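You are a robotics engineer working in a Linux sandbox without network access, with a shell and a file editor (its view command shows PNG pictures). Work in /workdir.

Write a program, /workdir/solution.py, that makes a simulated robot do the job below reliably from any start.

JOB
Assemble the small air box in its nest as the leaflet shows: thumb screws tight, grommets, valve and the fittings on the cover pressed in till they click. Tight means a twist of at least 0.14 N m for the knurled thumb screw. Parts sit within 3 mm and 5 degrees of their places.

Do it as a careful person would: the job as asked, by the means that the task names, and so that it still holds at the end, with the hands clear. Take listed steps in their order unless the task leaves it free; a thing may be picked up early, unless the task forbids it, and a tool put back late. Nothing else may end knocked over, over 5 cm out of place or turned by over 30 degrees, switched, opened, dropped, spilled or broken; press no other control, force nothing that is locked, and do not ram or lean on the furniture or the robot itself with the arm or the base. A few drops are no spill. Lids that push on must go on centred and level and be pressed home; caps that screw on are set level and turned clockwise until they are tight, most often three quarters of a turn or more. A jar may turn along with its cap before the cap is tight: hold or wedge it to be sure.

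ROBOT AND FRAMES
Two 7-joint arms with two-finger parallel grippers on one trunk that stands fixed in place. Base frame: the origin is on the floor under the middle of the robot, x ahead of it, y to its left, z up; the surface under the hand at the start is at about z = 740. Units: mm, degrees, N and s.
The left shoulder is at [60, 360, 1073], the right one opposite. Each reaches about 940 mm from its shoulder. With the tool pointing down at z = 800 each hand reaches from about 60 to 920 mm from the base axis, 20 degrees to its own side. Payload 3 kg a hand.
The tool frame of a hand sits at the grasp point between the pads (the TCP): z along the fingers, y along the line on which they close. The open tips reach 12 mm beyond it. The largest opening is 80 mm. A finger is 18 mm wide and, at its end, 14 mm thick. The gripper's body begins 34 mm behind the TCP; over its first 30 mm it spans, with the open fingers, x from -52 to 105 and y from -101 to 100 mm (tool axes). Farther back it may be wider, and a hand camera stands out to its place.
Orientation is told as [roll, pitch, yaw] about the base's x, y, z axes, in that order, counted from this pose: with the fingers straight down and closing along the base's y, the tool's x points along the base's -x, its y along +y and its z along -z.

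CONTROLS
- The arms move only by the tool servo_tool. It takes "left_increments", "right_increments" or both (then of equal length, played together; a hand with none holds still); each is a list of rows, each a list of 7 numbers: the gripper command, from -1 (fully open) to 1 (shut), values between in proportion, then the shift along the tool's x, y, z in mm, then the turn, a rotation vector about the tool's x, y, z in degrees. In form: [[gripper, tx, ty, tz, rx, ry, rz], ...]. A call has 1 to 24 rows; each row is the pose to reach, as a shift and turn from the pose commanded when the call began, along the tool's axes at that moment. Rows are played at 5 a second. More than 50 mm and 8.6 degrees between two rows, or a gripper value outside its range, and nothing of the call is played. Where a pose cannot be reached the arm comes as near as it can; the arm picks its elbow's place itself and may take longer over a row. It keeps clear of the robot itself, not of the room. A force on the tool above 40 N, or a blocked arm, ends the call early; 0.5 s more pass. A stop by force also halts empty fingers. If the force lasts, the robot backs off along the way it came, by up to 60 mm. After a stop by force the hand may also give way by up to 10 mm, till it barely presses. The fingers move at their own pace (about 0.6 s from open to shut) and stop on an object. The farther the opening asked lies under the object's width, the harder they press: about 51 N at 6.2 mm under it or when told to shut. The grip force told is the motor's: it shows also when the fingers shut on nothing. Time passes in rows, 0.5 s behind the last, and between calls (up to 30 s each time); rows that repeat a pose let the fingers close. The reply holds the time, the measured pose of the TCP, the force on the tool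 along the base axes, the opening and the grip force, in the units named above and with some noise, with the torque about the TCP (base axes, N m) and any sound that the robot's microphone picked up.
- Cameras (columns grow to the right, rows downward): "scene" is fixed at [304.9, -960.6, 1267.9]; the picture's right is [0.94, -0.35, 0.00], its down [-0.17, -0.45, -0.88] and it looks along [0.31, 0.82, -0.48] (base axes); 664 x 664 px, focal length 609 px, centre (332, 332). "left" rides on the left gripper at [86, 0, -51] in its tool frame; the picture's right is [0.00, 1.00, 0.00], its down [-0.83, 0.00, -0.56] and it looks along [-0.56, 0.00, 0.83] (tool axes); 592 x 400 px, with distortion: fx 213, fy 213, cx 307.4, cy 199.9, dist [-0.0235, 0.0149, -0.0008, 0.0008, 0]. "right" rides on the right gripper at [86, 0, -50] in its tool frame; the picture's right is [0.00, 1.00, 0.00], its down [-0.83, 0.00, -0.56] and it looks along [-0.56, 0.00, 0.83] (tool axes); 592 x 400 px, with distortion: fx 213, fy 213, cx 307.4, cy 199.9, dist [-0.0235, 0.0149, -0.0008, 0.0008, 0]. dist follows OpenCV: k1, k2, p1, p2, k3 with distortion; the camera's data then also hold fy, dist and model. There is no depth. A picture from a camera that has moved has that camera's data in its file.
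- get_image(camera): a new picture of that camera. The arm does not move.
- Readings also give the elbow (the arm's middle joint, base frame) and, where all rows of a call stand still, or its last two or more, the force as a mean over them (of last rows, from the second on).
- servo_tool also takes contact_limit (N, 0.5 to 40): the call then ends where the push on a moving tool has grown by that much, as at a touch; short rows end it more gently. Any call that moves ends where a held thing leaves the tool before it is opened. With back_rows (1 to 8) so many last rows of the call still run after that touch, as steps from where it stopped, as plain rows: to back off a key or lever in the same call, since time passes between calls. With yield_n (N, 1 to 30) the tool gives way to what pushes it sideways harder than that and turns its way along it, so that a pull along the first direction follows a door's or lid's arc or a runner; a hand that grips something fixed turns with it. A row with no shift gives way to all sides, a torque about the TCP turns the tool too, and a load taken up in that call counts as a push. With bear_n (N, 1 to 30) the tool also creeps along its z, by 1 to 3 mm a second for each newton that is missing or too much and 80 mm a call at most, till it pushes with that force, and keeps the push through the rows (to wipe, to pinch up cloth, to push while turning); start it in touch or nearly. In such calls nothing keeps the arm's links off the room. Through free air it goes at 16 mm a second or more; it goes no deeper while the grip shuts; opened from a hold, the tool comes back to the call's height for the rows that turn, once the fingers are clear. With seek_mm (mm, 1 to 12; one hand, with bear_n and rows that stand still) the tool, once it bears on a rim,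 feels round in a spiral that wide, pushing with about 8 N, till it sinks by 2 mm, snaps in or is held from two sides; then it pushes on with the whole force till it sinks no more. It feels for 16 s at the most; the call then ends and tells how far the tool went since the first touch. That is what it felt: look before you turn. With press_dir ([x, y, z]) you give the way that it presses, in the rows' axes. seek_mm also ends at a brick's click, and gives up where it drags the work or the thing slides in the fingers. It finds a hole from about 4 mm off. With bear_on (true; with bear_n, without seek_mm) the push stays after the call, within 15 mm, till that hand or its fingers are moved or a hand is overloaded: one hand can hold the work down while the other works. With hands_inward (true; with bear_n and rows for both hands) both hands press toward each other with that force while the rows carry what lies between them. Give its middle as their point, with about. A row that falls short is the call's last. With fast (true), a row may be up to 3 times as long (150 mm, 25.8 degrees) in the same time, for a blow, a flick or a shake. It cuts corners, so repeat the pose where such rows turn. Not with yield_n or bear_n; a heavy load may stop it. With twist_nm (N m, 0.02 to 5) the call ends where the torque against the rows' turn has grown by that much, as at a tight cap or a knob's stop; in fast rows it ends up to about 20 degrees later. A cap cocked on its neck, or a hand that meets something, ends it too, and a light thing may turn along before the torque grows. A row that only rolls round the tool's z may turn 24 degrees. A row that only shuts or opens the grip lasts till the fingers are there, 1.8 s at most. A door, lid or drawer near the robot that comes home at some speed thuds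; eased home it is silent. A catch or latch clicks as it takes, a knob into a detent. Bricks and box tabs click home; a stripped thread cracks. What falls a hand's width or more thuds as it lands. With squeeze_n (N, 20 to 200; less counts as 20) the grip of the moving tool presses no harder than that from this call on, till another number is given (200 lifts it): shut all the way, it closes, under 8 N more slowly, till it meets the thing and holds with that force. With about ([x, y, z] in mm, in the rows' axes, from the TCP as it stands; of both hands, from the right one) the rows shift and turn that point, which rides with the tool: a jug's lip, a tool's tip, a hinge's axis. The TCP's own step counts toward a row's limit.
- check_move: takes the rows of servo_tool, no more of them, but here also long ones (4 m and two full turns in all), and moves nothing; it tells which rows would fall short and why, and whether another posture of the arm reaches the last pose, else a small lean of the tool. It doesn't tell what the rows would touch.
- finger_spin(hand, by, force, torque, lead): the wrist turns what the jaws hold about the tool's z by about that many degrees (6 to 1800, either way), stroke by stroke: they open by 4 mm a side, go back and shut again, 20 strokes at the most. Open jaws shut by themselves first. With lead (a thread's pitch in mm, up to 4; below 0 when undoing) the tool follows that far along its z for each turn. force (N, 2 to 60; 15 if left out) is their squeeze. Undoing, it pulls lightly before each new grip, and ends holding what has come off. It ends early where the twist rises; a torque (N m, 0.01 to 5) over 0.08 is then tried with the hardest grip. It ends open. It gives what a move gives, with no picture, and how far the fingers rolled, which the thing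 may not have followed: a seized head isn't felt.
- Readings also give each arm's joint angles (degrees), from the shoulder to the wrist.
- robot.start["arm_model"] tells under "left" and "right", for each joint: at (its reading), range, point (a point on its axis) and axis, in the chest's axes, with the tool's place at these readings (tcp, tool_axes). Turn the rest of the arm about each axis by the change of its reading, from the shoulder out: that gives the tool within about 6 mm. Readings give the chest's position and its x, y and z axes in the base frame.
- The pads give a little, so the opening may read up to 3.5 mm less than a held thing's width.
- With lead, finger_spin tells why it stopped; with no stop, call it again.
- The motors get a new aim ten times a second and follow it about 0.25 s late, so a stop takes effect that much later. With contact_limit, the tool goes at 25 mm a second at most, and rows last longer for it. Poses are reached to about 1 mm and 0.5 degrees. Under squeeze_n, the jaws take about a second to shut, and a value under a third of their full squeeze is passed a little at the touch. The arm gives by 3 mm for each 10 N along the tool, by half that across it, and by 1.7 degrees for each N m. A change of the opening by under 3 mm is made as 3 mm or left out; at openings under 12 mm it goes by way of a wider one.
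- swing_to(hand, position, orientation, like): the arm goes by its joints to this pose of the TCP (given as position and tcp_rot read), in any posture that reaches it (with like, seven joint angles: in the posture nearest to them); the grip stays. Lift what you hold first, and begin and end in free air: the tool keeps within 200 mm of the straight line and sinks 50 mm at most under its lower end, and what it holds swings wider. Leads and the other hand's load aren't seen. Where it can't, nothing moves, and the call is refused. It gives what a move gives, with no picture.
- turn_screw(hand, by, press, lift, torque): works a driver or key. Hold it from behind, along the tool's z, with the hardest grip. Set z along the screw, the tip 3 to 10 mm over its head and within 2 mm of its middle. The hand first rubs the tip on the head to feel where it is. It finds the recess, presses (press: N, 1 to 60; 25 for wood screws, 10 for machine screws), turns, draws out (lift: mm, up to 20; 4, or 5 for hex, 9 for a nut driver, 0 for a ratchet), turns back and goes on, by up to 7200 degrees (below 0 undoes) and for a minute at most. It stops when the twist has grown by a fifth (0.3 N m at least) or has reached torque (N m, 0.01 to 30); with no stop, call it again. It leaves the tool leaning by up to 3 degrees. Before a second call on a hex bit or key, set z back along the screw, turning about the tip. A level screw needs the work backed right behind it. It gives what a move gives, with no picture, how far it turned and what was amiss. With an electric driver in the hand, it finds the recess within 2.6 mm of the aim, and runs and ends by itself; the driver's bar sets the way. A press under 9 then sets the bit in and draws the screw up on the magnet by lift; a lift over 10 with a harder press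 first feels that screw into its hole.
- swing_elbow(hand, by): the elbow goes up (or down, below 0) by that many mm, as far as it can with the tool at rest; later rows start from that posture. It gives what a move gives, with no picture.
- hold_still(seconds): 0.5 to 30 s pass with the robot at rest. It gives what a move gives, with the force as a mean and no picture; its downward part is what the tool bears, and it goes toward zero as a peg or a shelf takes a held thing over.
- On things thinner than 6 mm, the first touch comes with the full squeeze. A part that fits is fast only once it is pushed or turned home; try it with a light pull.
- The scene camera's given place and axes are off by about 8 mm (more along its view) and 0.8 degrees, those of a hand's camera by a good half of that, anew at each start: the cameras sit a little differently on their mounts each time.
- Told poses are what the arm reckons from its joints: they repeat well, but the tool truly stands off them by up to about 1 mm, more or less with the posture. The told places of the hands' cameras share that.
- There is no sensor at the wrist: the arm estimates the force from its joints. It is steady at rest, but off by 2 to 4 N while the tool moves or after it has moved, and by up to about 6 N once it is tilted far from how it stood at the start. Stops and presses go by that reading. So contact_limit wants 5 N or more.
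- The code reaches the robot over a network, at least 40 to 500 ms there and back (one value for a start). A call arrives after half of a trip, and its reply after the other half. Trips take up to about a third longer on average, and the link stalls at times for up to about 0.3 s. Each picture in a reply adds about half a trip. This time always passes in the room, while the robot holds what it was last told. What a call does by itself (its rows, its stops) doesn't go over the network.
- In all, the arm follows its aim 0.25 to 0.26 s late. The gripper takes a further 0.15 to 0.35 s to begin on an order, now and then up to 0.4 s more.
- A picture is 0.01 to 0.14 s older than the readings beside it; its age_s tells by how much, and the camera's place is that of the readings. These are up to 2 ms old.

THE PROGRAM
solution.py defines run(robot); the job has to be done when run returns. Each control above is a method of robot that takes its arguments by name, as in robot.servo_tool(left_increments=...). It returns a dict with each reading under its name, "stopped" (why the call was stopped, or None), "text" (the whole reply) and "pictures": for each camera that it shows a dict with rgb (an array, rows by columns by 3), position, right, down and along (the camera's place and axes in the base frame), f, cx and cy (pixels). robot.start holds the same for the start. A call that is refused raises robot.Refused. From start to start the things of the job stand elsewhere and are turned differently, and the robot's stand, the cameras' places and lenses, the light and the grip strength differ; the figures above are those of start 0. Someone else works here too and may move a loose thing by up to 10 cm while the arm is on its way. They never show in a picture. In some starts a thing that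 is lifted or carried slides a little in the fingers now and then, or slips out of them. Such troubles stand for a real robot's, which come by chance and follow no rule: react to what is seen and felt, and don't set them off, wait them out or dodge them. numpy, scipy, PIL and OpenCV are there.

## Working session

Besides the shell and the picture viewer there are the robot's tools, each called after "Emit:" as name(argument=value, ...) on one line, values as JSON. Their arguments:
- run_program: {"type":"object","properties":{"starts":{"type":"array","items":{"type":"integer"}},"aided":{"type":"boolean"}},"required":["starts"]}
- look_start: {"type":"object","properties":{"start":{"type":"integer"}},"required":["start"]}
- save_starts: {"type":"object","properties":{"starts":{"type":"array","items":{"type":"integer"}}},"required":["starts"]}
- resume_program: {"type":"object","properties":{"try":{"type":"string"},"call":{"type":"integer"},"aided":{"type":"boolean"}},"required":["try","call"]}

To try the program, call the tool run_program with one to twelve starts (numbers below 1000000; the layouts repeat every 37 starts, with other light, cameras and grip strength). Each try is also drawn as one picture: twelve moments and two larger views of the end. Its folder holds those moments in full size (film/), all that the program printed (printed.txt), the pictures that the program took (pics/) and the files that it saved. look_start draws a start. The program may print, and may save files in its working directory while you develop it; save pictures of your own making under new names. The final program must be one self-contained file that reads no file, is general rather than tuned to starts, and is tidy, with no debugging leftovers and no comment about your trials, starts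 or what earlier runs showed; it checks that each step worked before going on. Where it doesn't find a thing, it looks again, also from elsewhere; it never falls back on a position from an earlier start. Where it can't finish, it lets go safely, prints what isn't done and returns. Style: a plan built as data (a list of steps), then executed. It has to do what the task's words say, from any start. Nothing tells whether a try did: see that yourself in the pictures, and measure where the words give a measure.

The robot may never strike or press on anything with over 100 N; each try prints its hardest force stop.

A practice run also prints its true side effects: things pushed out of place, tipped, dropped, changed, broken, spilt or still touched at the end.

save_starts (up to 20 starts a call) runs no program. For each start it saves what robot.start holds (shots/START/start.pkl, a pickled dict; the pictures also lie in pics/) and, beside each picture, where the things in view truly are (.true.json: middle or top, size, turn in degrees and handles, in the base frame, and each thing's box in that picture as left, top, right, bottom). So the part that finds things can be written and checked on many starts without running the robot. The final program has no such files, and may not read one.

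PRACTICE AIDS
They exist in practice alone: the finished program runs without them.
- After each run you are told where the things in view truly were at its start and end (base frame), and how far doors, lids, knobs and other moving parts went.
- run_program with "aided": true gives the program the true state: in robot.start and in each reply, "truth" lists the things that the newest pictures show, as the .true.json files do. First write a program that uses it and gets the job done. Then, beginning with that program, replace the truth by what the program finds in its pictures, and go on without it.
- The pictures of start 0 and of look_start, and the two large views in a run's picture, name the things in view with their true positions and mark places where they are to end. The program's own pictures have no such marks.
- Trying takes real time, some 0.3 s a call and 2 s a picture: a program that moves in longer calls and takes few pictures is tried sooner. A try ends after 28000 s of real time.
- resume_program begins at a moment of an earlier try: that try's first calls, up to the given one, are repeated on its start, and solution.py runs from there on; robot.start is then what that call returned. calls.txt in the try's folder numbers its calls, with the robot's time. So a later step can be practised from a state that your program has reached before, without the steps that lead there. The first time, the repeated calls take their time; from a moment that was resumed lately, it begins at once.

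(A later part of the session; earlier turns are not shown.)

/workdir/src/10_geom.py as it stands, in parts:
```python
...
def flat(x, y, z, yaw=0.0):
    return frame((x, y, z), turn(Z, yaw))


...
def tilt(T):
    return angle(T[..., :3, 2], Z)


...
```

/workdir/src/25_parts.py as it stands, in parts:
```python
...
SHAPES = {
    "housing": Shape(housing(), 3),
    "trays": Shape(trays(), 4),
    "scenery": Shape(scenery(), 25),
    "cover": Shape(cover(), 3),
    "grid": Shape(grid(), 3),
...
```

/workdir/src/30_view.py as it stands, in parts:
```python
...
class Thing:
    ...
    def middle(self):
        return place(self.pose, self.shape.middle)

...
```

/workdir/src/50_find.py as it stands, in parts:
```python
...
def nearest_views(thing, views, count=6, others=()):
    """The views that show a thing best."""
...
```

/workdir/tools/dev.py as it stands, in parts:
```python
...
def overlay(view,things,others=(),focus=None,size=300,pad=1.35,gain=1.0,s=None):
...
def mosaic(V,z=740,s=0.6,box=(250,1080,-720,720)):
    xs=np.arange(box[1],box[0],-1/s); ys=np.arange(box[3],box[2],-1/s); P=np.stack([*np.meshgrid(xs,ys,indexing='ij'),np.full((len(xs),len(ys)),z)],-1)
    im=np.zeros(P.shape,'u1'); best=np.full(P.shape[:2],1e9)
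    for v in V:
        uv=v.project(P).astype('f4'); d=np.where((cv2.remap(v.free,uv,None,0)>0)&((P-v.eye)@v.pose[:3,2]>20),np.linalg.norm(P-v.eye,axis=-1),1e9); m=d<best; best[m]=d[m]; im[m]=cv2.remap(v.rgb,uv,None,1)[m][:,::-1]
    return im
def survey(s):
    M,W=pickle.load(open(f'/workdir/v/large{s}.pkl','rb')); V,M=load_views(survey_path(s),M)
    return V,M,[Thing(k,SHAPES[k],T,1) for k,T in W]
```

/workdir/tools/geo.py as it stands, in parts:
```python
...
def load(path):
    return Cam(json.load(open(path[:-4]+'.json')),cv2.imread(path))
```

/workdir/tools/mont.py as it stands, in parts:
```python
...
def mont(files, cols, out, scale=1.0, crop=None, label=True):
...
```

```bash
cd /workdir && cat src/50_find.py; cat tools/dev.py tools/small.py tools/all.sh mk.sh exp/x.py exp/survey.py
```

```text
# ------------------------------------------------------------- finding things

# A colour: red, green and blue as shares of the largest, their tolerance, and the range of the largest.
COLOURS = {
    "blue": ((0.36, 0.54, 1), 0.27, 0.0, 2.0),
    "black": ((1, 1, 1), 0.3, 0.0, 0.68),
    "orange": ((1, 0.5, 0.3), 0.22, 0.2, 2.0),
    "red": ((1, 0.33, 0.28), 0.24, 0.15, 2.0),
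    "yellow": ((1, 0.78, 0.36), 0.27, 0.15, 2.0),
    "green": ((0.35, 1, 0.5), 0.38, 0.1, 2.0),
    "rubber": ((0.95, 0.95, 1), 0.3, 0.0, 0.72),
    "grey": ((0.93, 0.95, 1), 0.36, 0.0, 2.0),
}
BENCH = (260, 1040, -680, 680)      # where things may lie: the least and greatest x and y


def has_colour(colours, name):
    hue, tolerance, darkest, lightest = COLOURS[name]
    r, g, b = np.moveaxis(colours, -1, 0)
    value = np.maximum(np.maximum(r, g), b)
    miss = sum(((channel + 0.05) / (value + 0.05) - share) ** 2 for channel, share in zip((r, g, b), hue))
    return (miss < tolerance ** 2) & (value >= darkest) & (value <= lightest)


def lattice(box, heights, step):
    return np.stack(np.meshgrid(np.arange(box[0], box[1], step), np.arange(box[2], box[3], step), heights,
                                indexing="ij"), -1).astype("f4")


def vote(views, points, test):
    """For each point, the share of the views near it in which test(view, pixels) gives 1; -1 abstains."""
    shape, points = points.shape[:-1], points.reshape(-1, 3)
    yes, asked = np.zeros(len(points)), np.full(len(points), 0.25)
    for view in views:
        distance = np.linalg.norm(points - view.eye.astype("f4"), axis=1)
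        i = np.flatnonzero(distance < 380)
        uv = view.project(points[i])
        shown = sample(view.free, uv, cv2.INTER_NEAREST) > 0
        i, answers = i[shown], test(view, uv[shown])
        yes[i] += (answers > 0) * (200 / distance[i]) ** 2
        asked[i] += (answers >= 0) * (200 / distance[i]) ** 2
    return (yes / asked).reshape(shape)


def peaks(values, size, least):
    """The indices of the local maxima, the highest first."""
    at = np.argwhere((values == ndimage.maximum_filter(values, size)) & (values > least))
    return at[np.argsort(-values[tuple(at.T)])]


def nearest_views(thing, views, count=6, others=()):
    """The views that show a thing best."""
    def worth(view):
        points = skin[view.shows(skin)]
        for other in others:
            points = points[~other.hides(points, view.eye)]
        return (len(points) / len(skin)) ** 0.5 / np.linalg.norm(view.eye - thing.middle)

    skin = thing.skin[::len(thing.shape.skin) // 40]
    worths = {view: worth(view) for view in views if np.linalg.norm(view.eye - thing.middle) < 420}
    return [v for v in sorted(worths, key=worths.get, reverse=True)[:count] if worths[v] > 0.3 * max(worths.values())]


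LARGE = {"housing": ("black", 50), "cover": ("black", 10), "grid": ("black", 5), "filter": ("orange", 20)}


def flat_guesses(kind, views, box=BENCH, step=3.5):
    """Poses at which a large thing, flat on the table, would cover a patch of its colour."""
    colour, height = LARGE[kind]
    shape, points = SHAPES[kind], lattice(box, [TABLE + height], step)
    seen = vote(views, points, lambda view, uv: has_colour(view.colours(uv), colour))[..., 0].astype("f4")
    half, yaws, match = int(shape.radius / step) + 5, np.arange(0, 180, 4.0), []
    for yaw in yaws:
        cells = np.round(shape.skin[shape.skin_colours == ""] @ turn(Z, yaw).T / step).astype(int) + half
        inside = np.zeros((2 * half + 1,) * 2, "u1")
        inside[cells[:, 0], cells[:, 1]] = 1
        around = cv2.dilate(inside, np.ones((7, 7), "u1")) - inside
        match.append(cv2.filter2D(seen, -1, inside / inside.sum() - around / around.sum(), borderType=cv2.BORDER_CONSTANT))
    return [flat(*points[i, j, 0, :2], TABLE, yaws[np.argmax([m[i, j] for m in match])] + flip)
            for i, j in peaks(np.max(match, 0), 21, 0.05)[:4] for flip in (0, 180)]


def find_large(kind, views, others):
    guesses = [Thing(kind, SHAPES[kind], pose) for pose in flat_guesses(kind, views)]
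    return max((fit(t, nearest_views(t, views, 4), others, (9, 7, 5, 4, 3, 2), RESTING) for t in guesses),
               key=lambda t: t.score, default=None)


def find_station(views):
    """The housing in its nest and the trays behind it. The cameras' mounts are corrected on them."""
    def blue_behind(pose):
        return vote(views, place(pose, SHAPES["trays"].skin[::9]), lambda v, uv: has_colour(v.colours(uv), "blue")).mean()

    pose = max(flat_guesses("housing", views), key=blue_behind, default=np.eye(4))
    station = [Thing(kind, SHAPES[kind], pose) for kind in ("housing", "trays")]
    if blue_behind(pose) < 0.4:
        return station
    near = [v for v in views if np.linalg.norm(station[1].skin[::9] - v.eye, axis=1).min() < 270
            or np.linalg.norm(station[0].middle - v.eye) < 270]
    calibrate(station, near)
    return [fit(t, nearest_views(t, near, 8), station, (2, 1.5), RESTING) for t in station]


SMALL = {"cap": "red", "valve": "red", "bung": "yellow", "bush": "yellow", "elbow": "green", "straightener": "grey",
         "grommet": "rubber", "screw": "grey", "baffle": "grey", "sensor": "grey"}
NOT_ROUND = ("baffle", "elbow", "sensor")
LYING = {"screw": (75, 90), "bush": (80, 90)}       # the tilts at which a part rests on its side, if not only at 90


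def covered(view, things, colour=None):
    """Where the things' pieces (those of one colour, if given) lie in the picture."""
    mask = np.zeros(view.rgb.shape[:2], "u1")
    for thing in things:
        for piece in (p for p in thing.shape.solids if colour is None or (p.colour or "") == colour):
            points = place(thing.pose, piece.wire)
            ahead = (points - view.eye) @ view.pose[:3, 2] > 5
            if ahead.any():
                cv2.fillConvexPoly(mask, cv2.convexHull(np.round(view.project(points[ahead])).astype("i4")), 1)
    return mask


def strange(view, known):
    """1 where the picture shows neither the bare table nor a known thing, 0 where it does, -1 where it can't tell."""
    def morph(mask, how, size):
        return cv2.morphologyEx(mask.astype("u1"), how, cv2.getStructuringElement(cv2.MORPH_ELLIPSE, (size, size))) > 0

    colours, edges = view.colours(), view.edges()
    blue, bright = has_colour(colours, "blue"), ~has_colour(colours, "grey")
    trays = covered(view, [t for t in known if t.kind == "trays"])
    plain = covered(view, [t for t in known if t.kind in ("housing", "cover", "grid", "scenery")], "")
    rest = covered(view, [t for t in known if t.kind not in ("trays", "housing", "cover", "grid", "scenery")]) \
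        | covered(view, known, "card")
    sharp = (np.hypot(edges[..., 0], edges[..., 1]) > 0.035) & ~morph(trays | plain | rest, cv2.MORPH_DILATE, 9)
    dark = has_colour(colours, "rubber") & morph(sharp, cv2.MORPH_DILATE, 11)
    odd = np.where(trays, ~blue, bright | dark | morph(sharp, cv2.MORPH_CLOSE, 11))
    odd = morph(odd & ~(blue & morph(trays, cv2.MORPH_DILATE, 7)), cv2.MORPH_OPEN, 5)
    hidden = morph(plain, cv2.MORPH_DILATE, 3) & ~(bright & odd) | morph(rest, cv2.MORPH_DILATE, 5)
    return np.where(hidden, -1, odd).astype("i2")


def spots(kind, points, weights):
    """The middles of the places where the weights gather, the fullest first."""
    reach, weights = min(SHAPES[kind].radius, 40), weights.copy()
    cells = ((points[:, :2] - points[:, :2].min(0, initial=1e9)) / 3 + 0.5).astype(int)
    while weights.sum() > 1:
        mass = np.zeros(cells.max(0) + 1, "f4")
        np.maximum.at(mass, tuple(cells.T), weights)
        mass = cv2.GaussianBlur(mass, (0, 0), reach / 9, borderType=cv2.BORDER_CONSTANT)[tuple(cells.T)]
        if mass.max() < 0.04:
            return
        middle = points[np.argmax(mass)]
        share = weights * (1 - np.sum((points - middle)[:, :2] ** 2, 1) / reach ** 2).clip(1e-9)
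        yield share @ points / share.sum()
        weights[np.linalg.norm((points - middle)[:, :2], axis=1) < 0.7 * reach] = 0


def sphere(count):
    k = np.arange(count) + 0.5
    return turn(Z, 137.508 * k) @ turn(Y, np.degrees(np.arccos(1 - 2 * k / count)))


@functools.cache
def turns_of(kind):
    """Ways in which a part may lie, the upright one first, and the weights of its edges as seen from all round."""
    shape, yaws = SHAPES[kind], turn(Z, np.arange(0, 360, 6 if kind == "baffle" else 22.5))
    if kind == "baffle":
        turns = np.concatenate([yaws[:30], yaws @ turn(Y, 80)])
    elif kind in NOT_ROUND:
        turns = np.concatenate([yaws, (sphere(44)[:, None] @ yaws).reshape(-1, 3, 3)])
    else:
        turns = np.concatenate([[np.eye(3), turn(Y, 180)], sphere(70),
                                *(turn(Z, np.arange(0, 360, 12)) @ turn(Y, a) for a in LYING.get(kind, [90]))])
    eyes = sphere(200)[:, :, 2]
    weights = np.zeros((len(eyes), len(shape.points)), "f4")
    for row, eye in zip(weights, eyes):
        i, silhouette = shape.outline(shape.middle + 200 * eye)
        row[i] = shape.lengths[i] * np.where(silhouette, 1.0, 0.6)
    return turns, eyes, weights


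def guesses_near(kind, centre, floor, views):
    """Poses near a point, between the table and a floor, that put a part's edges on the views' edges; the best first."""
    shape, (turns, eyes, table) = SHAPES[kind], turns_of(kind)
    wide, middle = 3 * round(min(0.45 * shape.radius, 18) / 3), shape.skin.mean(0)
    offsets = (shape.points - middle) @ np.swapaxes(turns, 1, 2)
    tangents = shape.tangents @ np.swapaxes(turns, 1, 2)
    bottom = floor - 21 if floor > TABLE + 21 else TABLE - 2
    shifts = lattice((-wide, wide + 1) * 2, np.arange(bottom + 5, floor + 30, 3) - centre[2], 3).reshape(-1, 3)
    lowest = centre[2] + shifts[:, 2] + offsets[..., 2].min(1)[:, None]
    possible = (lowest > bottom) & (lowest < floor + 3)
    shifts, possible = shifts[possible.any(0)], possible[:, possible.any(0)]
    hits, total = np.zeros(possible.shape, "f4"), np.full((len(turns), 1), 15.0)
    for view in views:
        weights = table[np.argmax((view.eye - centre) @ turns @ eyes.T, axis=1)]
        h, i = np.nonzero(weights)
        uv = view.project(centre + offsets[h, i])
        along = view.project(centre + offsets[h, i] + 0.1 * tangents[h, i]) - uv
        slant = np.round(np.arctan2(along[:, 0], -along[:, 1]) * 8 / np.pi).astype(int) % 8
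        moves = np.round(view.project(centre + shifts) - view.project(centre)).astype(int)
        low, high = np.floor(uv.min(0)) + moves.min(0), np.ceil(uv.max(0)) + moves.max(0) + 1
        if (high - low).max() > 500:
            continue
        contrast = view.edges(np.dstack(np.meshgrid(*map(np.arange, low, high))))
        size = np.hypot(contrast[..., :1], contrast[..., 1:])
        contrast = cv2.GaussianBlur(contrast * size / (size ** 2 + FAINT ** 2), (0, 0), 0.9)
        strength = contrast @ np.array([(np.cos(a), np.sin(a)) for a in np.arange(8) * np.pi / 4], "f4").T
        strides = 8 * np.array([1, strength.shape[1]])
        cells, cell = np.unique(np.round(uv - low).astype(int) @ strides + slant, return_inverse=True)
        moves, move = np.unique(moves @ strides, return_inverse=True)
        template = sparse.csr_matrix((weights[h, i], (h, cell)), (len(turns), len(cells)))
        hits += (template @ np.maximum(strength, 0.5 * strength).take(cells[:, None] + moves))[:, move]
        total += weights.sum(1, keepdims=True)
    merits, guesses = possible * hits / total, []
    worth = merits.max(1) * total[:, 0] ** 0.2
    while len(guesses) < 5 and worth.max() > 0:
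        h = np.argmax(worth * (turns[:, 2, 2] > 0.999) if not guesses else worth)
        guesses.append(Thing(kind, shape, frame(centre + shifts[np.argmax(merits[h])] - turns[h] @ middle, turns[h]), merits[h].max()))
        worth[(angle(turns[:, :, 2], turns[h, :, 2]) < 25) & ((kind not in NOT_ROUND) | (angle(turns[:, :, 0], turns[h, :, 0]) < 25))] = 0
    return [t for t in guesses if t.score > max(0.7 * merits.max(), 0.1)]


def guesses_in_holes(kind, centre, others):
    """The part standing in a hole near a point, as deep as it goes."""
    shape = SHAPES[kind]
    for other, hole in ((t, h) for t in others if t.kind == "trays" for h in t.shape.holes):
        at = hole.high.mean(0)
        if np.linalg.norm((place(other.pose, at) - centre)[:2]) < 0.5 * shape.radius + 5:
            for yaw in (0, 90, 180, 270) if kind in NOT_ROUND else (0,):
                poses = (flat(*at[:2], z, yaw) for z in np.arange(2, at[2] - 4))
                for pose in itertools.islice((T for T in poses if not other.shape.blocks(place(T, shape.skin), 0.5).any()), 1):
                    yield Thing(kind, shape, other.pose @ pose)


def judged(thing, views, others, relief):
    """The thing, its score lowered if little of it shows, if its colour is wrong, or if it couldn't lie so."""
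    right = seen = 0
    for view in views:
        points, normals = thing.skin[::3], thing.shape.skin_normals[::3] @ thing.pose[:3, :3].T
        keep = (np.sum(normals * unit(view.eye - points), 1) > 0.3) & view.shows(points)
        for other in others:
            keep[keep] = ~other.hides(points[keep], view.eye)
        colours, own = view.colours(view.project(points[keep])), thing.shape.skin_colours[::3][keep]
        right += np.where(own == "blue", has_colour(colours, "blue"), has_colour(colours, SMALL[thing.kind])).sum()
        seen += keep.sum()
    sunk = np.any([thing.skin[:, 2] < TABLE - 2.5] + [o.shape.blocks(place(inverse(o.pose), thing.skin), 2) for o in others], 0)
    afloat = np.min(thing.skin[:, 2] - relief.at(thing.skin, 2))
    thing.colour = right / (seen + 1)
    thing.shown = seen / max(len(views), 1) / len(thing.shape.skin[::3])
    thing.edge = thing.score
    thing.score *= min(1, thing.colour / 0.65) * min(1, thing.shown / 0.16) ** 0.5 * np.exp(-8 * sunk.mean() - max(afloat - 3, 0) / 15)
    return thing


def at_rest(thing, views, others, relief):
    """The thing in a nearby pose in which it could rest on a level floor, if the views bear that out."""
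    axis, found = thing.pose[:3, 2], [thing]
    for lean in (a for a in (0, 180, *LYING.get(thing.kind, [90])) if abs(a - tilt(thing.pose)) < 18):
        across = unit(np.cross(Z, axis + 1e-6 * X))
        rest = thing.at(twisted(thing.pose, turn(across, lean - tilt(thing.pose)), thing.middle))
        drop = np.min(rest.skin[:, 2] - relief.at(rest.skin))
        for aside in (0, -3, 3) if thing.kind in LYING and 0 < lean < 180 else (0,):
            guess = rest.at(shifted(rest.pose, aside * across - drop * Z * (abs(drop) < 4)))
            found.append(judged(fit(guess, views, others, (3, 2, 2, 1.5), RESTING if abs(drop) < 4 else LEVEL),
                                views, others, relief))
    return max(found, key=lambda t: t.score * (0.88 if t is thing else 1))


def best_near(kind, centre, views, known, relief):
    """A part's best pose near a point."""
    probe = Thing(kind, SHAPES[kind], frame(centre - SHAPES[kind].middle + 6 * Z))
    others = [t for t in known if np.linalg.norm(t.middle - centre) < t.shape.radius + 50]
    views = nearest_views(probe, views, 6, others)
    guesses = guesses_near(kind, centre, min(relief.at(centre, 12), centre[2] + 8), views[:4])
    found = [fit(t, views, others, (4, 3, 2, 1.5)) for t in guesses] \
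        + [fit(t, views, others, (2, 1.5), LEVEL) for t in guesses_in_holes(kind, centre, others)]
    best = max((judged(t, views, others, relief) for t in found), key=lambda t: t.score, default=probe)
    return at_rest(best, views, others, relief) if best.score > 0.2 else best


def find_small(wanted, views, known, box):
    """The small parts in a region; wanted tells how many of each kind there are at most."""
    def mark(view, uv):
        return sample(marks[view], uv, cv2.INTER_NEAREST)

    def coloured(view, uv):
        return np.where(mark(view, uv) > 0, has_colour(view.colours(uv), SMALL[kind]), mark(view, uv))

    relief, points = Relief(known), lattice(box, [7, 13, 20, 45], 3.0)
    points[..., 2] += relief.at(points) * (1, 1, 1, 0) + (0, 0, 0, TABLE)      # the last is for a screw on its tip
    points = points[(points[..., 2] > relief.at(points)) & (Relief(t for t in known if t.kind == "scenery").at(points) == TABLE)]
    marks, found = {view: strange(view, known) for view in views}, []
    points = points[vote(views, points, mark) > 0.3]
    for kind in (k for k in SMALL if wanted.get(k)):
        tries = wanted[kind] + (8 if kind in ("sensor", "baffle", "elbow") else 20)
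        t0=time.process_time(); centres=[]; guesses=[]; best=[]
        for centre in itertools.islice(spots(kind, points, vote(views, points, coloured) ** 3 * np.where(points[:, 2] == TABLE + 45, 3 * (kind == "screw"), 1)), tries):
            centres.append(centre)
            guesses.append(best_near(kind, centre, views, known + found, relief))
            best = []
            for thing in sorted(guesses, key=lambda t: -t.score):
                if thing.score > 0.3 and all(np.linalg.norm(t.middle - thing.middle) > 11 for t in found + best):
                    best.append(thing)
            if sum(t.score > SURE.get(kind, 0.5) for t in best) >= wanted[kind]:
                break
        DEBUG.append((kind, guesses,centres,time.process_time()-t0))
        for thing in best[:wanted[kind]]:
            found.append(thing)
            points = points[thing.shape.depth(place(inverse(thing.pose), points)) < -7]
    return found
DEBUG=[]
SURE={"grommet":.58,"screw":.42,"sensor":.4}
import sys,pickle,glob,time,re; sys.path.insert(0,'/workdir/tools')
from mont import mont
for _f in sorted(glob.glob('/workdir/src/[1-8]*.py')): exec(compile(open(_f).read(),_f,'exec'))
np.set_printoptions(precision=2,suppress=True,linewidth=170)
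def load_views(path,mounts=None):
    mounts=mounts or {'left':np.eye(4),'right':np.eye(4)}; out=[]
    for d in pickle.load(open(path,'rb')):
        v=View(d,mounts[d['side']],frame(d['p'],d['Rt']),d['w']); v.tag=d['tag']; v.side=d['side']; v.raw=d; out.append(v)
    return out,mounts
def overlay(view,things,others=(),focus=None,size=300,pad=1.35,gain=1.0,s=None):
    t=focus or things[0]; uv=view.project(t.skin); uv=uv.clip([0,0],view.rgb.shape[1::-1]); c=(uv.min(0)+uv.max(0))/2; h=max(np.ptp(uv,axis=0).max()/2*pad,12)
    if s: c=np.array(view.rgb.shape[1::-1])/2; k=s; sz=(int(2*c[0]*s),int(2*c[1]*s))
    else: k=size/2/h; sz=(size,size)
    M=np.array([[k,0,sz[0]/2-k*c[0]],[0,k,sz[1]/2-k*c[1]]])
    im=cv2.warpAffine((255*(view.rgb[...,::-1]/255.)**(1/gain)).astype('u1'),M,sz,flags=cv2.INTER_CUBIC)
    for t in things:
        i,w=seen_edges(t,view,[o for o in list(others)+list(things) if o is not t])
        for p in view.project(place(t.pose,t.shape.points[i]))@M[:,:2].T+M[:,2]:
            cv2.circle(im,tuple(np.round(p*8).astype(int)),7,(255,0,255) if t.kind in('elbow',) else (0,255,0),-1,cv2.LINE_AA,3)
    return im
def near_views(t,views,k=8,dmax=260):
    l=[(np.linalg.norm(v.eye-t.middle),n) for n,v in enumerate(views) if v.shows(t.skin[::7]).mean()>(0.8 if t.shape.radius<45 else 0.4)]
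    return [views[n] for d,n in sorted(l)[:k] if d<dmax]
class D:
    def __init__(s,d): s.__dict__.update(d)
def refine(models,reaches=(4,3,3,2,2,1.5,1.5),mounts=(),pr=1.0,quiet=False):
    """models: list of (make,P,fixed,step,[(thing,views,stiff,others)]). Optimises dimensions, poses and (optionally) mounts."""
    from scipy.spatial import cKDTree
    for reach in reaches:
        prior=[]; blocks=[]
        for make,P,fixed,step,inst in models:
            keys=[k for k in P if k not in fixed]
            raw=lambda P:np.vstack([p.edges(step) for p in make(D(P)) if p.drawn])
            sh=Shape(make(D(P)),step); r0=raw(P); idx=cKDTree(r0[:,:12]).query(np.c_[sh.points,sh.tangents,sh.face1,sh.face2])[1]; dP=[]
            for k in keys:
                for e in (1e-5,-1e-5):
                    r=raw({**P,k:P[k]+e})
                    if len(r)==len(r0): break
                dP.append((r[idx,:3]-r0[idx,:3])/e if len(r)==len(r0) else 0*sh.points)
            dP=np.stack(dP,-1) if keys else np.zeros((len(idx),3,0))
            k0=len(prior); prior+=[pr]*len(keys); ii=[]
            for t,vs,s,o in inst: t.shape=sh; ii.append(len(prior)); prior+=list(s)
            blocks.append((keys,dP,k0,ii))
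        m0=len(prior); prior+=([.5]*3+[20.]*3)*len(mounts); prior=np.array(prior); rows=[]
        for (make,P,fixed,step,inst),(keys,dP,k0,ii) in zip(models,blocks):
            for (t,vs,_,oth),n in zip(inst,ii):
                for v in vs:
                    i,w=seen_edges(t,v,oth)
                    if len(i)<6: continue
                    pts,sl,off,st=match_edges(t,v,i,reach); J=np.zeros((len(i),len(prior)),'f4'); J[:,n:n+6]=motion_rows(pts,sl,t.middle)
                    J[:,k0:k0+len(keys)]=np.einsum('ni,nik->nk',sl@t.pose[:3,:3],dP[i])
                    for j,m in enumerate(mounts):
                        if v.mount is m: J[:,m0+6*j:m0+6*j+6]=-motion_rows(place(inverse(v.pose),pts),sl@v.pose[:3,:3],0)
                    rows.append((J,off,w*st))
        J,off,w=map(np.concatenate,zip(*rows)); x=robust_solve(J,off,w,max(.7*reach,1),prior)
        for (make,P,fixed,step,inst),(keys,dP,k0,ii) in zip(models,blocks):
            for (t,_,_,_),n in zip(inst,ii): t.pose=nudged(t.pose,x[n:n+6],t.middle)
            for k,d in zip(keys,x[k0:]): P[k]+=d
        for j,m in enumerate(mounts): m[:]=m@nudged(np.eye(4),x[m0+6*j:m0+6*j+6],np.zeros(3))
    for make,P,fixed,step,inst in models:
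        sh=Shape(make(D(P)),step)
        for t,vs,s,o in inst: t.shape=sh; t.score=fit(t,vs,o,(1.5,),s).score
        if quiet: continue
        print(inst[0][0].kind,' '.join(f'{k}={v:.1f}' for k,v in P.items()))
        for t,_,_,_ in inst: print('   ',t.pose[:3,3],'mid',t.middle,'yaw %.1f tilt %.1f score %.2f'%(heading(t.pose),tilt(t.pose),t.score))
    for m in mounts: print('mount',m[:3,3],rotvec(m[:3,:3]))
    print('median off %.2f'%np.median(abs(off[w>0.3])))
def mk(kind,make,P,pose,step=1.5): return Thing(kind,Shape(make(D(P)),step),pose)
def survey_path(s):
    return sorted(p[:-9]+'views.pkl' for p in glob.glob(f'/workdir/runs/*_start{s}/start.pkl'))[0]
def truth_of(V):
    out=[]
    for v in V:
        t=v.raw.get('truth') or []; t=t['things'] if isinstance(t,dict) else t
        for x in t:
            if not any(o['name']==x['name'] and np.linalg.norm(np.subtract(o['centre'],x['centre']))<4 for o in out): out.append(x)
    return out
def mosaic(V,z=740,s=0.6,box=(250,1080,-720,720)):
    xs=np.arange(box[1],box[0],-1/s); ys=np.arange(box[3],box[2],-1/s); P=np.stack([*np.meshgrid(xs,ys,indexing='ij'),np.full((len(xs),len(ys)),z)],-1)
    im=np.zeros(P.shape,'u1'); best=np.full(P.shape[:2],1e9)
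    for v in V:
        uv=v.project(P).astype('f4'); d=np.where((cv2.remap(v.free,uv,None,0)>0)&((P-v.eye)@v.pose[:3,2]>20),np.linalg.norm(P-v.eye,axis=-1),1e9); m=d<best; best[m]=d[m]; im[m]=cv2.remap(v.rgb,uv,None,1)[m][:,::-1]
    return im
def survey(s):
    M,W=pickle.load(open(f'/workdir/v/large{s}.pkl','rb')); V,M=load_views(survey_path(s),M)
    return V,M,[Thing(k,SHAPES[k],T,1) for k,T in W]
import sys; sys.path.insert(0,'/workdir/tools')
from dev import *
by=pickle.load(open('v/truth_all.pkl','rb'))
KIND={'water baffle':'baffle','brass bush':'bush','flow straightener':'straightener','mounting grommet':'grommet','knurled thumb screw':'screw','drain valve':'valve','blanking bung':'bung','air temperature sensor':'sensor','breather elbow':'elbow'}
WANT={**{k:1 for k in SMALL},'grommet':3,'bush':3,'screw':4}
np.set_printoptions(precision=0)
for s in map(int,sys.argv[1:]):
    V,M,W=survey(s); W.append(Thing('scenery',SHAPES['scenery'],W[0].pose)); t0=time.process_time(); DEBUG.clear()
    H=W[0].pose[:3,3]; F=find_small(WANT,V,W,(H[0]-300,H[0]+400,H[1]-600,H[1]+520)); out=[]; ok=set()
    for n,k in KIND.items():
        for s2,t in by[n]:
            if s2!=s: continue
            c=[f for f in F if f.kind==k]; f=min(c,key=lambda f:np.linalg.norm(f.middle-t['centre']),default=None)
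            d=np.linalg.norm(f.middle-t['centre']) if f else 99
            if d>8:
                cc=min([np.linalg.norm((c-t['centre'])[:2]) for kk,_,cs,_ in DEBUG if kk==k for c in cs],default=99); g=[g for kk,gs,_,_ in DEBUG if kk==k for g in gs if np.linalg.norm(g.middle-t['centre'])<20 and g.score]
                out.append(f"MISS {k}{t['centre']}t{t['tilt']} spot{cc:.0f}"+''.join(f' (cand d{np.linalg.norm(x.middle-t["centre"]):.0f} t{tilt(x.pose):.0f} e{x.edge:.2f} c{x.colour:.2f} s{x.shown:.2f})' for x in g))
            elif d>4 or abs(tilt(f.pose)-t['tilt'])>12: out.append(f"off {k}{t['centre']} d{d:.0f} t{tilt(f.pose):.0f}/{t['tilt']} {f.score:.2f}")
    for k in WANT:
        if sum(f.kind==k for f in F)<WANT[k]: out.append('short '+k)
    print(s,'%.0fs'%(time.process_time()-t0),'min %.2f'%min(f.score for f in F),[(k[:4],len(cs),round(t)) for k,_,cs,t in DEBUG if t>2],' | '.join(out),flush=True)
    pickle.dump([(t.kind,t.pose,t.score) for t in F],open(f'v/small{s}.pkl','wb'))
    pickle.dump([(k,[(g.middle,tilt(g.pose),g.score,g.edge,g.colour,g.shown,g in F) for g in gs if g.score],cs,t) for k,gs,cs,t in DEBUG],open(f'v/dbg{s}.pkl','wb'))
export OMP_NUM_THREADS=1 OPENBLAS_NUM_THREADS=1; cd /workdir; (python3 $1 $(seq 0 2 36) > /tmp/o1 2>&1 &  python3 $1 $(seq 1 2 36) >/tmp/o2 2>&1; wait); cat /tmp/o1 /tmp/o2 | sort -n -s | tr -s ' '
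#!/bin/bash
cat src/[1-8]*.py exp/x.py > solution.py; cat >> solution.py
import pickle
np.set_printoptions(precision=1,suppress=True,linewidth=170)
PICS=[]
def extra(r): return {k:v for k,v in r.items() if not k.startswith(('left_','right_','chest','left joints','right joints','stops so far','stopped in')) and k not in('text','t','pictures','truth') and v is not None}
def say(a,tag): print(f'{tag}: t={a.reply["t"]:.0f} p',a.pose[:3,3],'F',a.force,'w',a.opening,'gf',a.reply[a.side+'_finger_force'],extra(a.reply),flush=True)
def pic(a,tag=''):
    d=dict(a.robot.get_image(camera=a.side)['pictures'][a.side]); v=View(d,a.mount,a.pose,a.opening); d.update(p=a.pose[:3,3],Rt=a.pose[:3,:3],q=a.joints,w=a.opening,side=a.side,tag=tag); PICS.append(d); pickle.dump(PICS,open('views.pkl','wb')); return v
def tool(p,yaw=0,lean=0): return frame(p,turn(Z,yaw)@turn(Y,lean)@DOWN)
def up(T,h): return shifted(T,h*Z)
def arms(robot):
    robot.start={**pickle.load(open('/workdir/shots/0/start.pkl','rb')),**robot.start}
    L,R=Arm(robot,'left'),Arm(robot,'right')
    M=pickle.load(open('/workdir/v/m2.pkl','rb'))[0]; L.mount[:]=M['left']; R.mount[:]=M['right']; return L,R
def over(a,T,h=920,opening=None):
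    p=a.pose.copy(); p[2,3]=max(p[2,3],h); q=T.copy(); q[2,3]=max(q[2,3],h)
    print('room',a.chain.solve(T[None])[1]) if a.chain.solve(T[None])[1][0]<8 else 0
    a.play(between(a.pose,p)+a.chain.sweep(p,a.joints[6],q)+between(q,T,30)+[T],opening); a.settle(T)
def pick(a,T,w,force=30):
    over(a,up(T,30),opening=w+14); a.move(T,speed=60); a.settle(T); a.jaws(w-3.5 if w in(21.6,15.5) else 0,squeeze_n=force); say(a,'grip'); a.move(up(T,30),speed=80)
H=flat(609.8,-49.55,740,-90)
def hp(at,z): return place(H,[*at,z])
def press(a,p,yaw,n=30):
    T=tool(p+12*Z,yaw); a.move(up(a.pose,25)); a.move(up(T,max(8,a.pose[2,3]-T[2,3])),0); a.move(up(T,8)); a.settle(up(T,8))
    a.play([a.pose]*8,bear_n=6); say(a,'touch')
    a.play([a.pose]*10,bear_n=n); say(a,'press'); a.move(up(a.pose,25))

def house(a,v,kind='housing',T=H):
    h=fit(Thing(kind,SHAPES[kind],T),[v],stiff=LEVEL); print(kind,h.pose[:3,3],'yaw %.2f'%heading(h.pose),'%.2f'%h.score); return h.pose
def held(a,v,kind,T):
    h=fit(Thing(kind,SHAPES[kind],T),[v]); print('held',kind,h.pose[:3,3]-T[:3,3],rotvec(h.pose[:3,:3]@T[:3,:3].T),'%.2f'%h.score); return h.pose
def camera_at(p,yaw,lean):
    R=turn(Z,yaw)@turn(Y,lean)@DOWN; return frame(np.array(p,float)-R@[86,0,-50],R)
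def stations(s):
    out=[camera_at((x,s*y,945),0,15 if x<700 else 0) for k,y in enumerate((560,400,240,80)) for x in (370,490,610,720)[::1 if k%2==0 else -1]]
    for yaw in((60,-30,-120,-200) if s>0 else (-60,30,120,200)):
        d=turn(Z,yaw)@X; out.append(camera_at(np.array([585,-50,950])-60*d,yaw,10))
    return out
def run(robot):
    L,R=Arm(robot,'left'),Arm(robot,'right'); out=[]
    park=lambda a,s:a.play(a.chain.sweep(a.pose,a.joints[6],tool((380,s*520,1000))),80)
    park(L,1)
    for a,s in((R,-1),(L,1)):
        for T in stations(s):
            ok=a.play(a.chain.sweep(a.pose,a.joints[6],T)+[T],80)
            if not ok: say(a,'short')
            r=robot.get_image(camera=a.side); d=dict(r['pictures'][a.side]); d.update(p=a.pose[:3,3],Rt=a.pose[:3,:3],q=a.joints,w=a.opening,side=a.side,tag='',truth=r.get('truth')); out.append(d)
        park(a,s)
    pickle.dump(out,open('views.pkl','wb')); pickle.dump({k:v for k,v in robot.start.items() if k!='pictures'},open('start.pkl','wb'))
```

```bash
cd /workdir && cat tools/mont.py && cat > tools/ov.py <<'EOF'
import sys; sys.path.insert(0,'/workdir/tools')
from dev import *
kinds=sys.argv[1].split(','); ims=[]
for s in map(int,sys.argv[2:]):
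    V,M,W=survey(s); F=[Thing(k,SHAPES[k],T,sc) for k,T,sc in pickle.load(open(f'v/small{s}.pkl','rb'))]
    for t in F:
        if t.kind in kinds:
            for v in nearest_views(t,V,1,W):
                im=overlay(v,[t],W,size=150,pad=1.6,gain=1.3); cv2.putText(im,f'{s} {t.score:.2f} t{tilt(t.pose):.0f}',(2,12),0,0.45,(0,255,255),1); ims.append(im)
mont(ims,10,'v/b.png',1)
EOF
export OMP_NUM_THREADS=1 OPENBLAS_NUM_THREADS=1; python3 tools/ov.py cap,sensor $(seq 0 36)
```

```text
import sys, cv2, numpy as np
def mont(files, cols, out, scale=1.0, crop=None, label=True):
    ims=[]
    for f in files:
        im=cv2.imread(f) if isinstance(f,str) else f
        if crop: im=im[crop[1]:crop[3],crop[0]:crop[2]]
        if scale!=1: im=cv2.resize(im,None,fx=scale,fy=scale,interpolation=cv2.INTER_CUBIC if scale>1 else cv2.INTER_AREA)
        im=im.copy()
        if label and isinstance(f,str): cv2.putText(im,'/'.join(f.split('/')[-3:]).replace('pics/','')[:-4],(3,12),0,0.4,(0,255,255),1)
        ims.append(im)
    h=max(i.shape[0] for i in ims); w=max(i.shape[1] for i in ims)
    rows=(len(ims)+cols-1)//cols
    M=np.zeros((rows*h,cols*w,3),np.uint8)
    for k,i in enumerate(ims):
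        M[k//cols*h:k//cols*h+i.shape[0],k%cols*w:k%cols*w+i.shape[1]]=i
    cv2.imwrite(out,M)
if __name__=='__main__':
    out,cols,scale,crop=sys.argv[1:5]
    mont(sys.argv[5:],int(cols),out,float(scale),None if crop=='-' else [int(x) for x in crop.split(',')])
```

View /workdir/v/b.png

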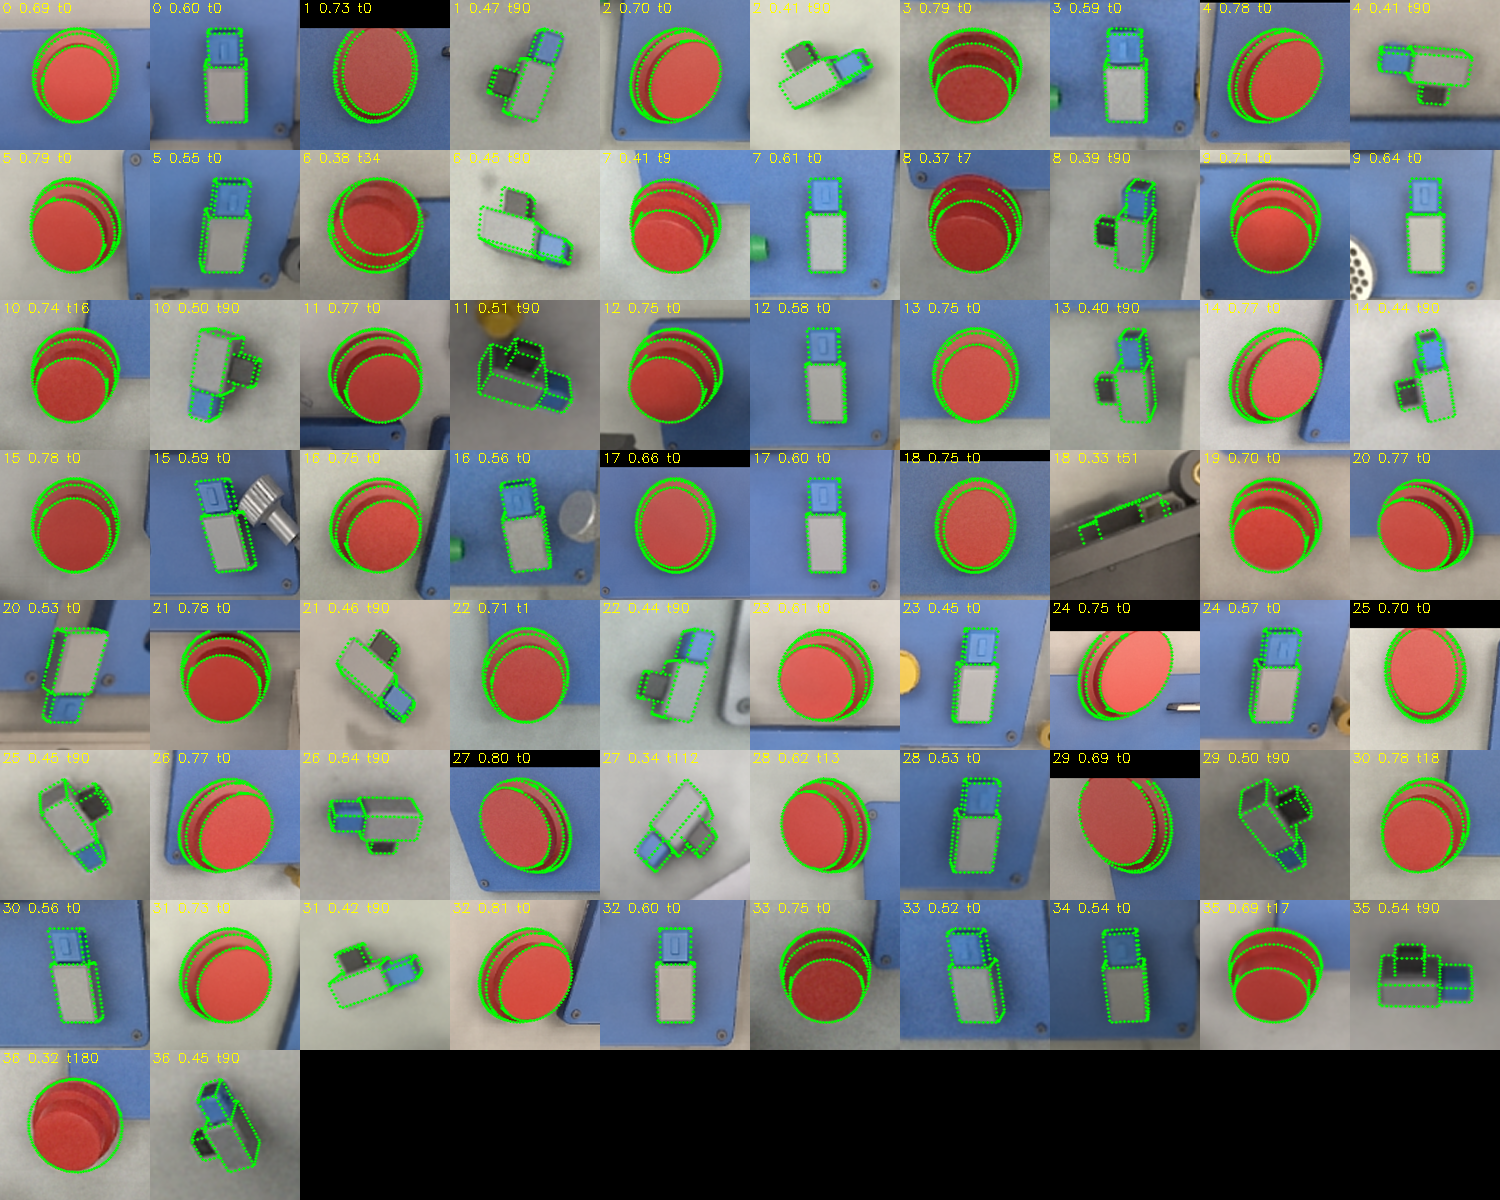

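```bash
cd /workdir && export OMP_NUM_THREADS=1 OPENBLAS_NUM_THREADS=1; python3 - <<'EOF'
import sys; sys.path.insert(0,'/workdir/tools')
from dev import *
ims=[]
for s in (18,19):
    V,M,W=survey(s); F=[Thing(k,SHAPES[k],T,sc) for k,T,sc in pickle.load(open(f'v/small{s}.pkl','rb'))]
    box=(330,1000,-620,520); im=mosaic(V,748,1.0,box)
    for t in F: cv2.circle(im,(int(box[3]-t.middle[1]),int(box[1]-t.middle[0])),24,(0,255,0),1)
    ims.append(im)
mont(ims,1,'v/b.png',1)
ims=[]
for s in (6,36,34):
    V,M,W=survey(s); F=[Thing(k,SHAPES[k],T,sc) for k,T,sc in pickle.load(open(f'v/small{s}.pkl','rb'))]
    t=([t for t in F if t.kind=='cap']+[Thing('cap',SHAPES['cap'],flat(812,-302,750))])[0]; print(t.middle)
    for v in (nearest_views(t,V,5,W)*5)[:5]: ims.append(overlay(v,[],W,focus=t,size=200,pad=1.8,gain=1.3))
mont(ims,5,'v/c.png',1)
EOF
```

```text
[ 682.25 -385.94  764.72]
[ 772.92 -411.17  754.14]
[ 812.  -302.   763.1]
```

View /workdir/v/b.png

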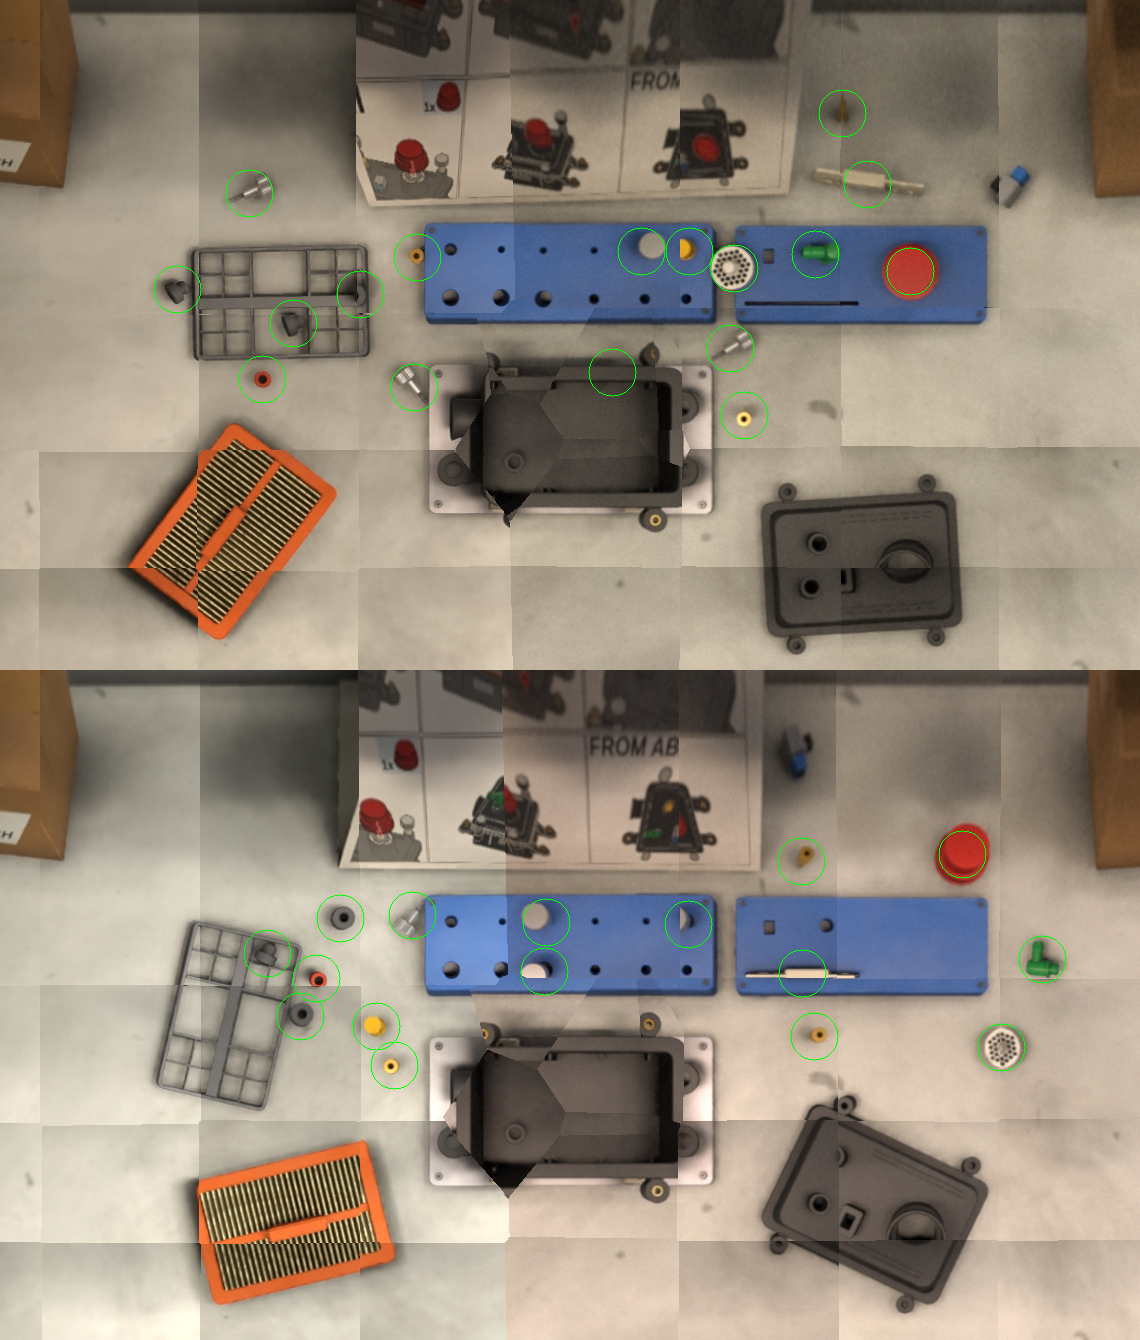

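View /workdir/v/c.png

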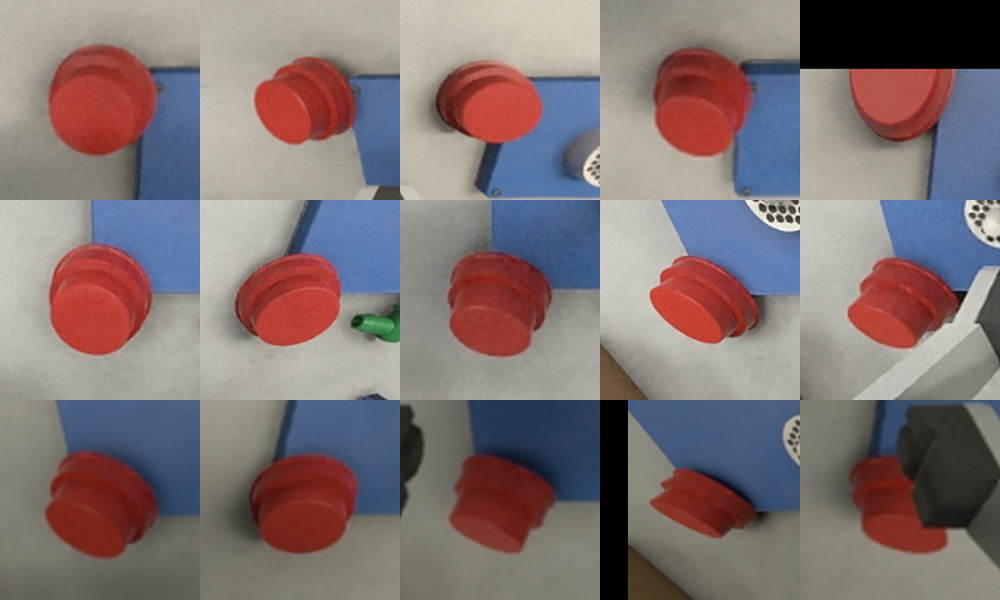

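```bash
cd /workdir && export OMP_NUM_THREADS=1 OPENBLAS_NUM_THREADS=1
python3 - <<'EOF'
import sys; sys.path.insert(0,'/workdir/tools')
from dev import *
st=pickle.load(open('shots/0/start.pkl','rb'))
print({k:np.round(v,1) for k,v in st['arm_model']['left'].items()})
ims=[]
for s in (0,3,12,25):
    st=pickle.load(open(f'shots/{s}/start.pkl','rb')); ims.append(st['pictures']['scene']['rgb'][...,::-1].copy())
mont(ims,2,'v/b.png',1)
EOF
```

```text
Traceback (most recent call last):
  File "<stdin>", line 4, in <module>
numpy._core._exceptions._UFuncOutputCastingError: Cannot cast ufunc 'multiply' output from dtype('float64') to dtype('bool') with casting rule 'same_kind'
```

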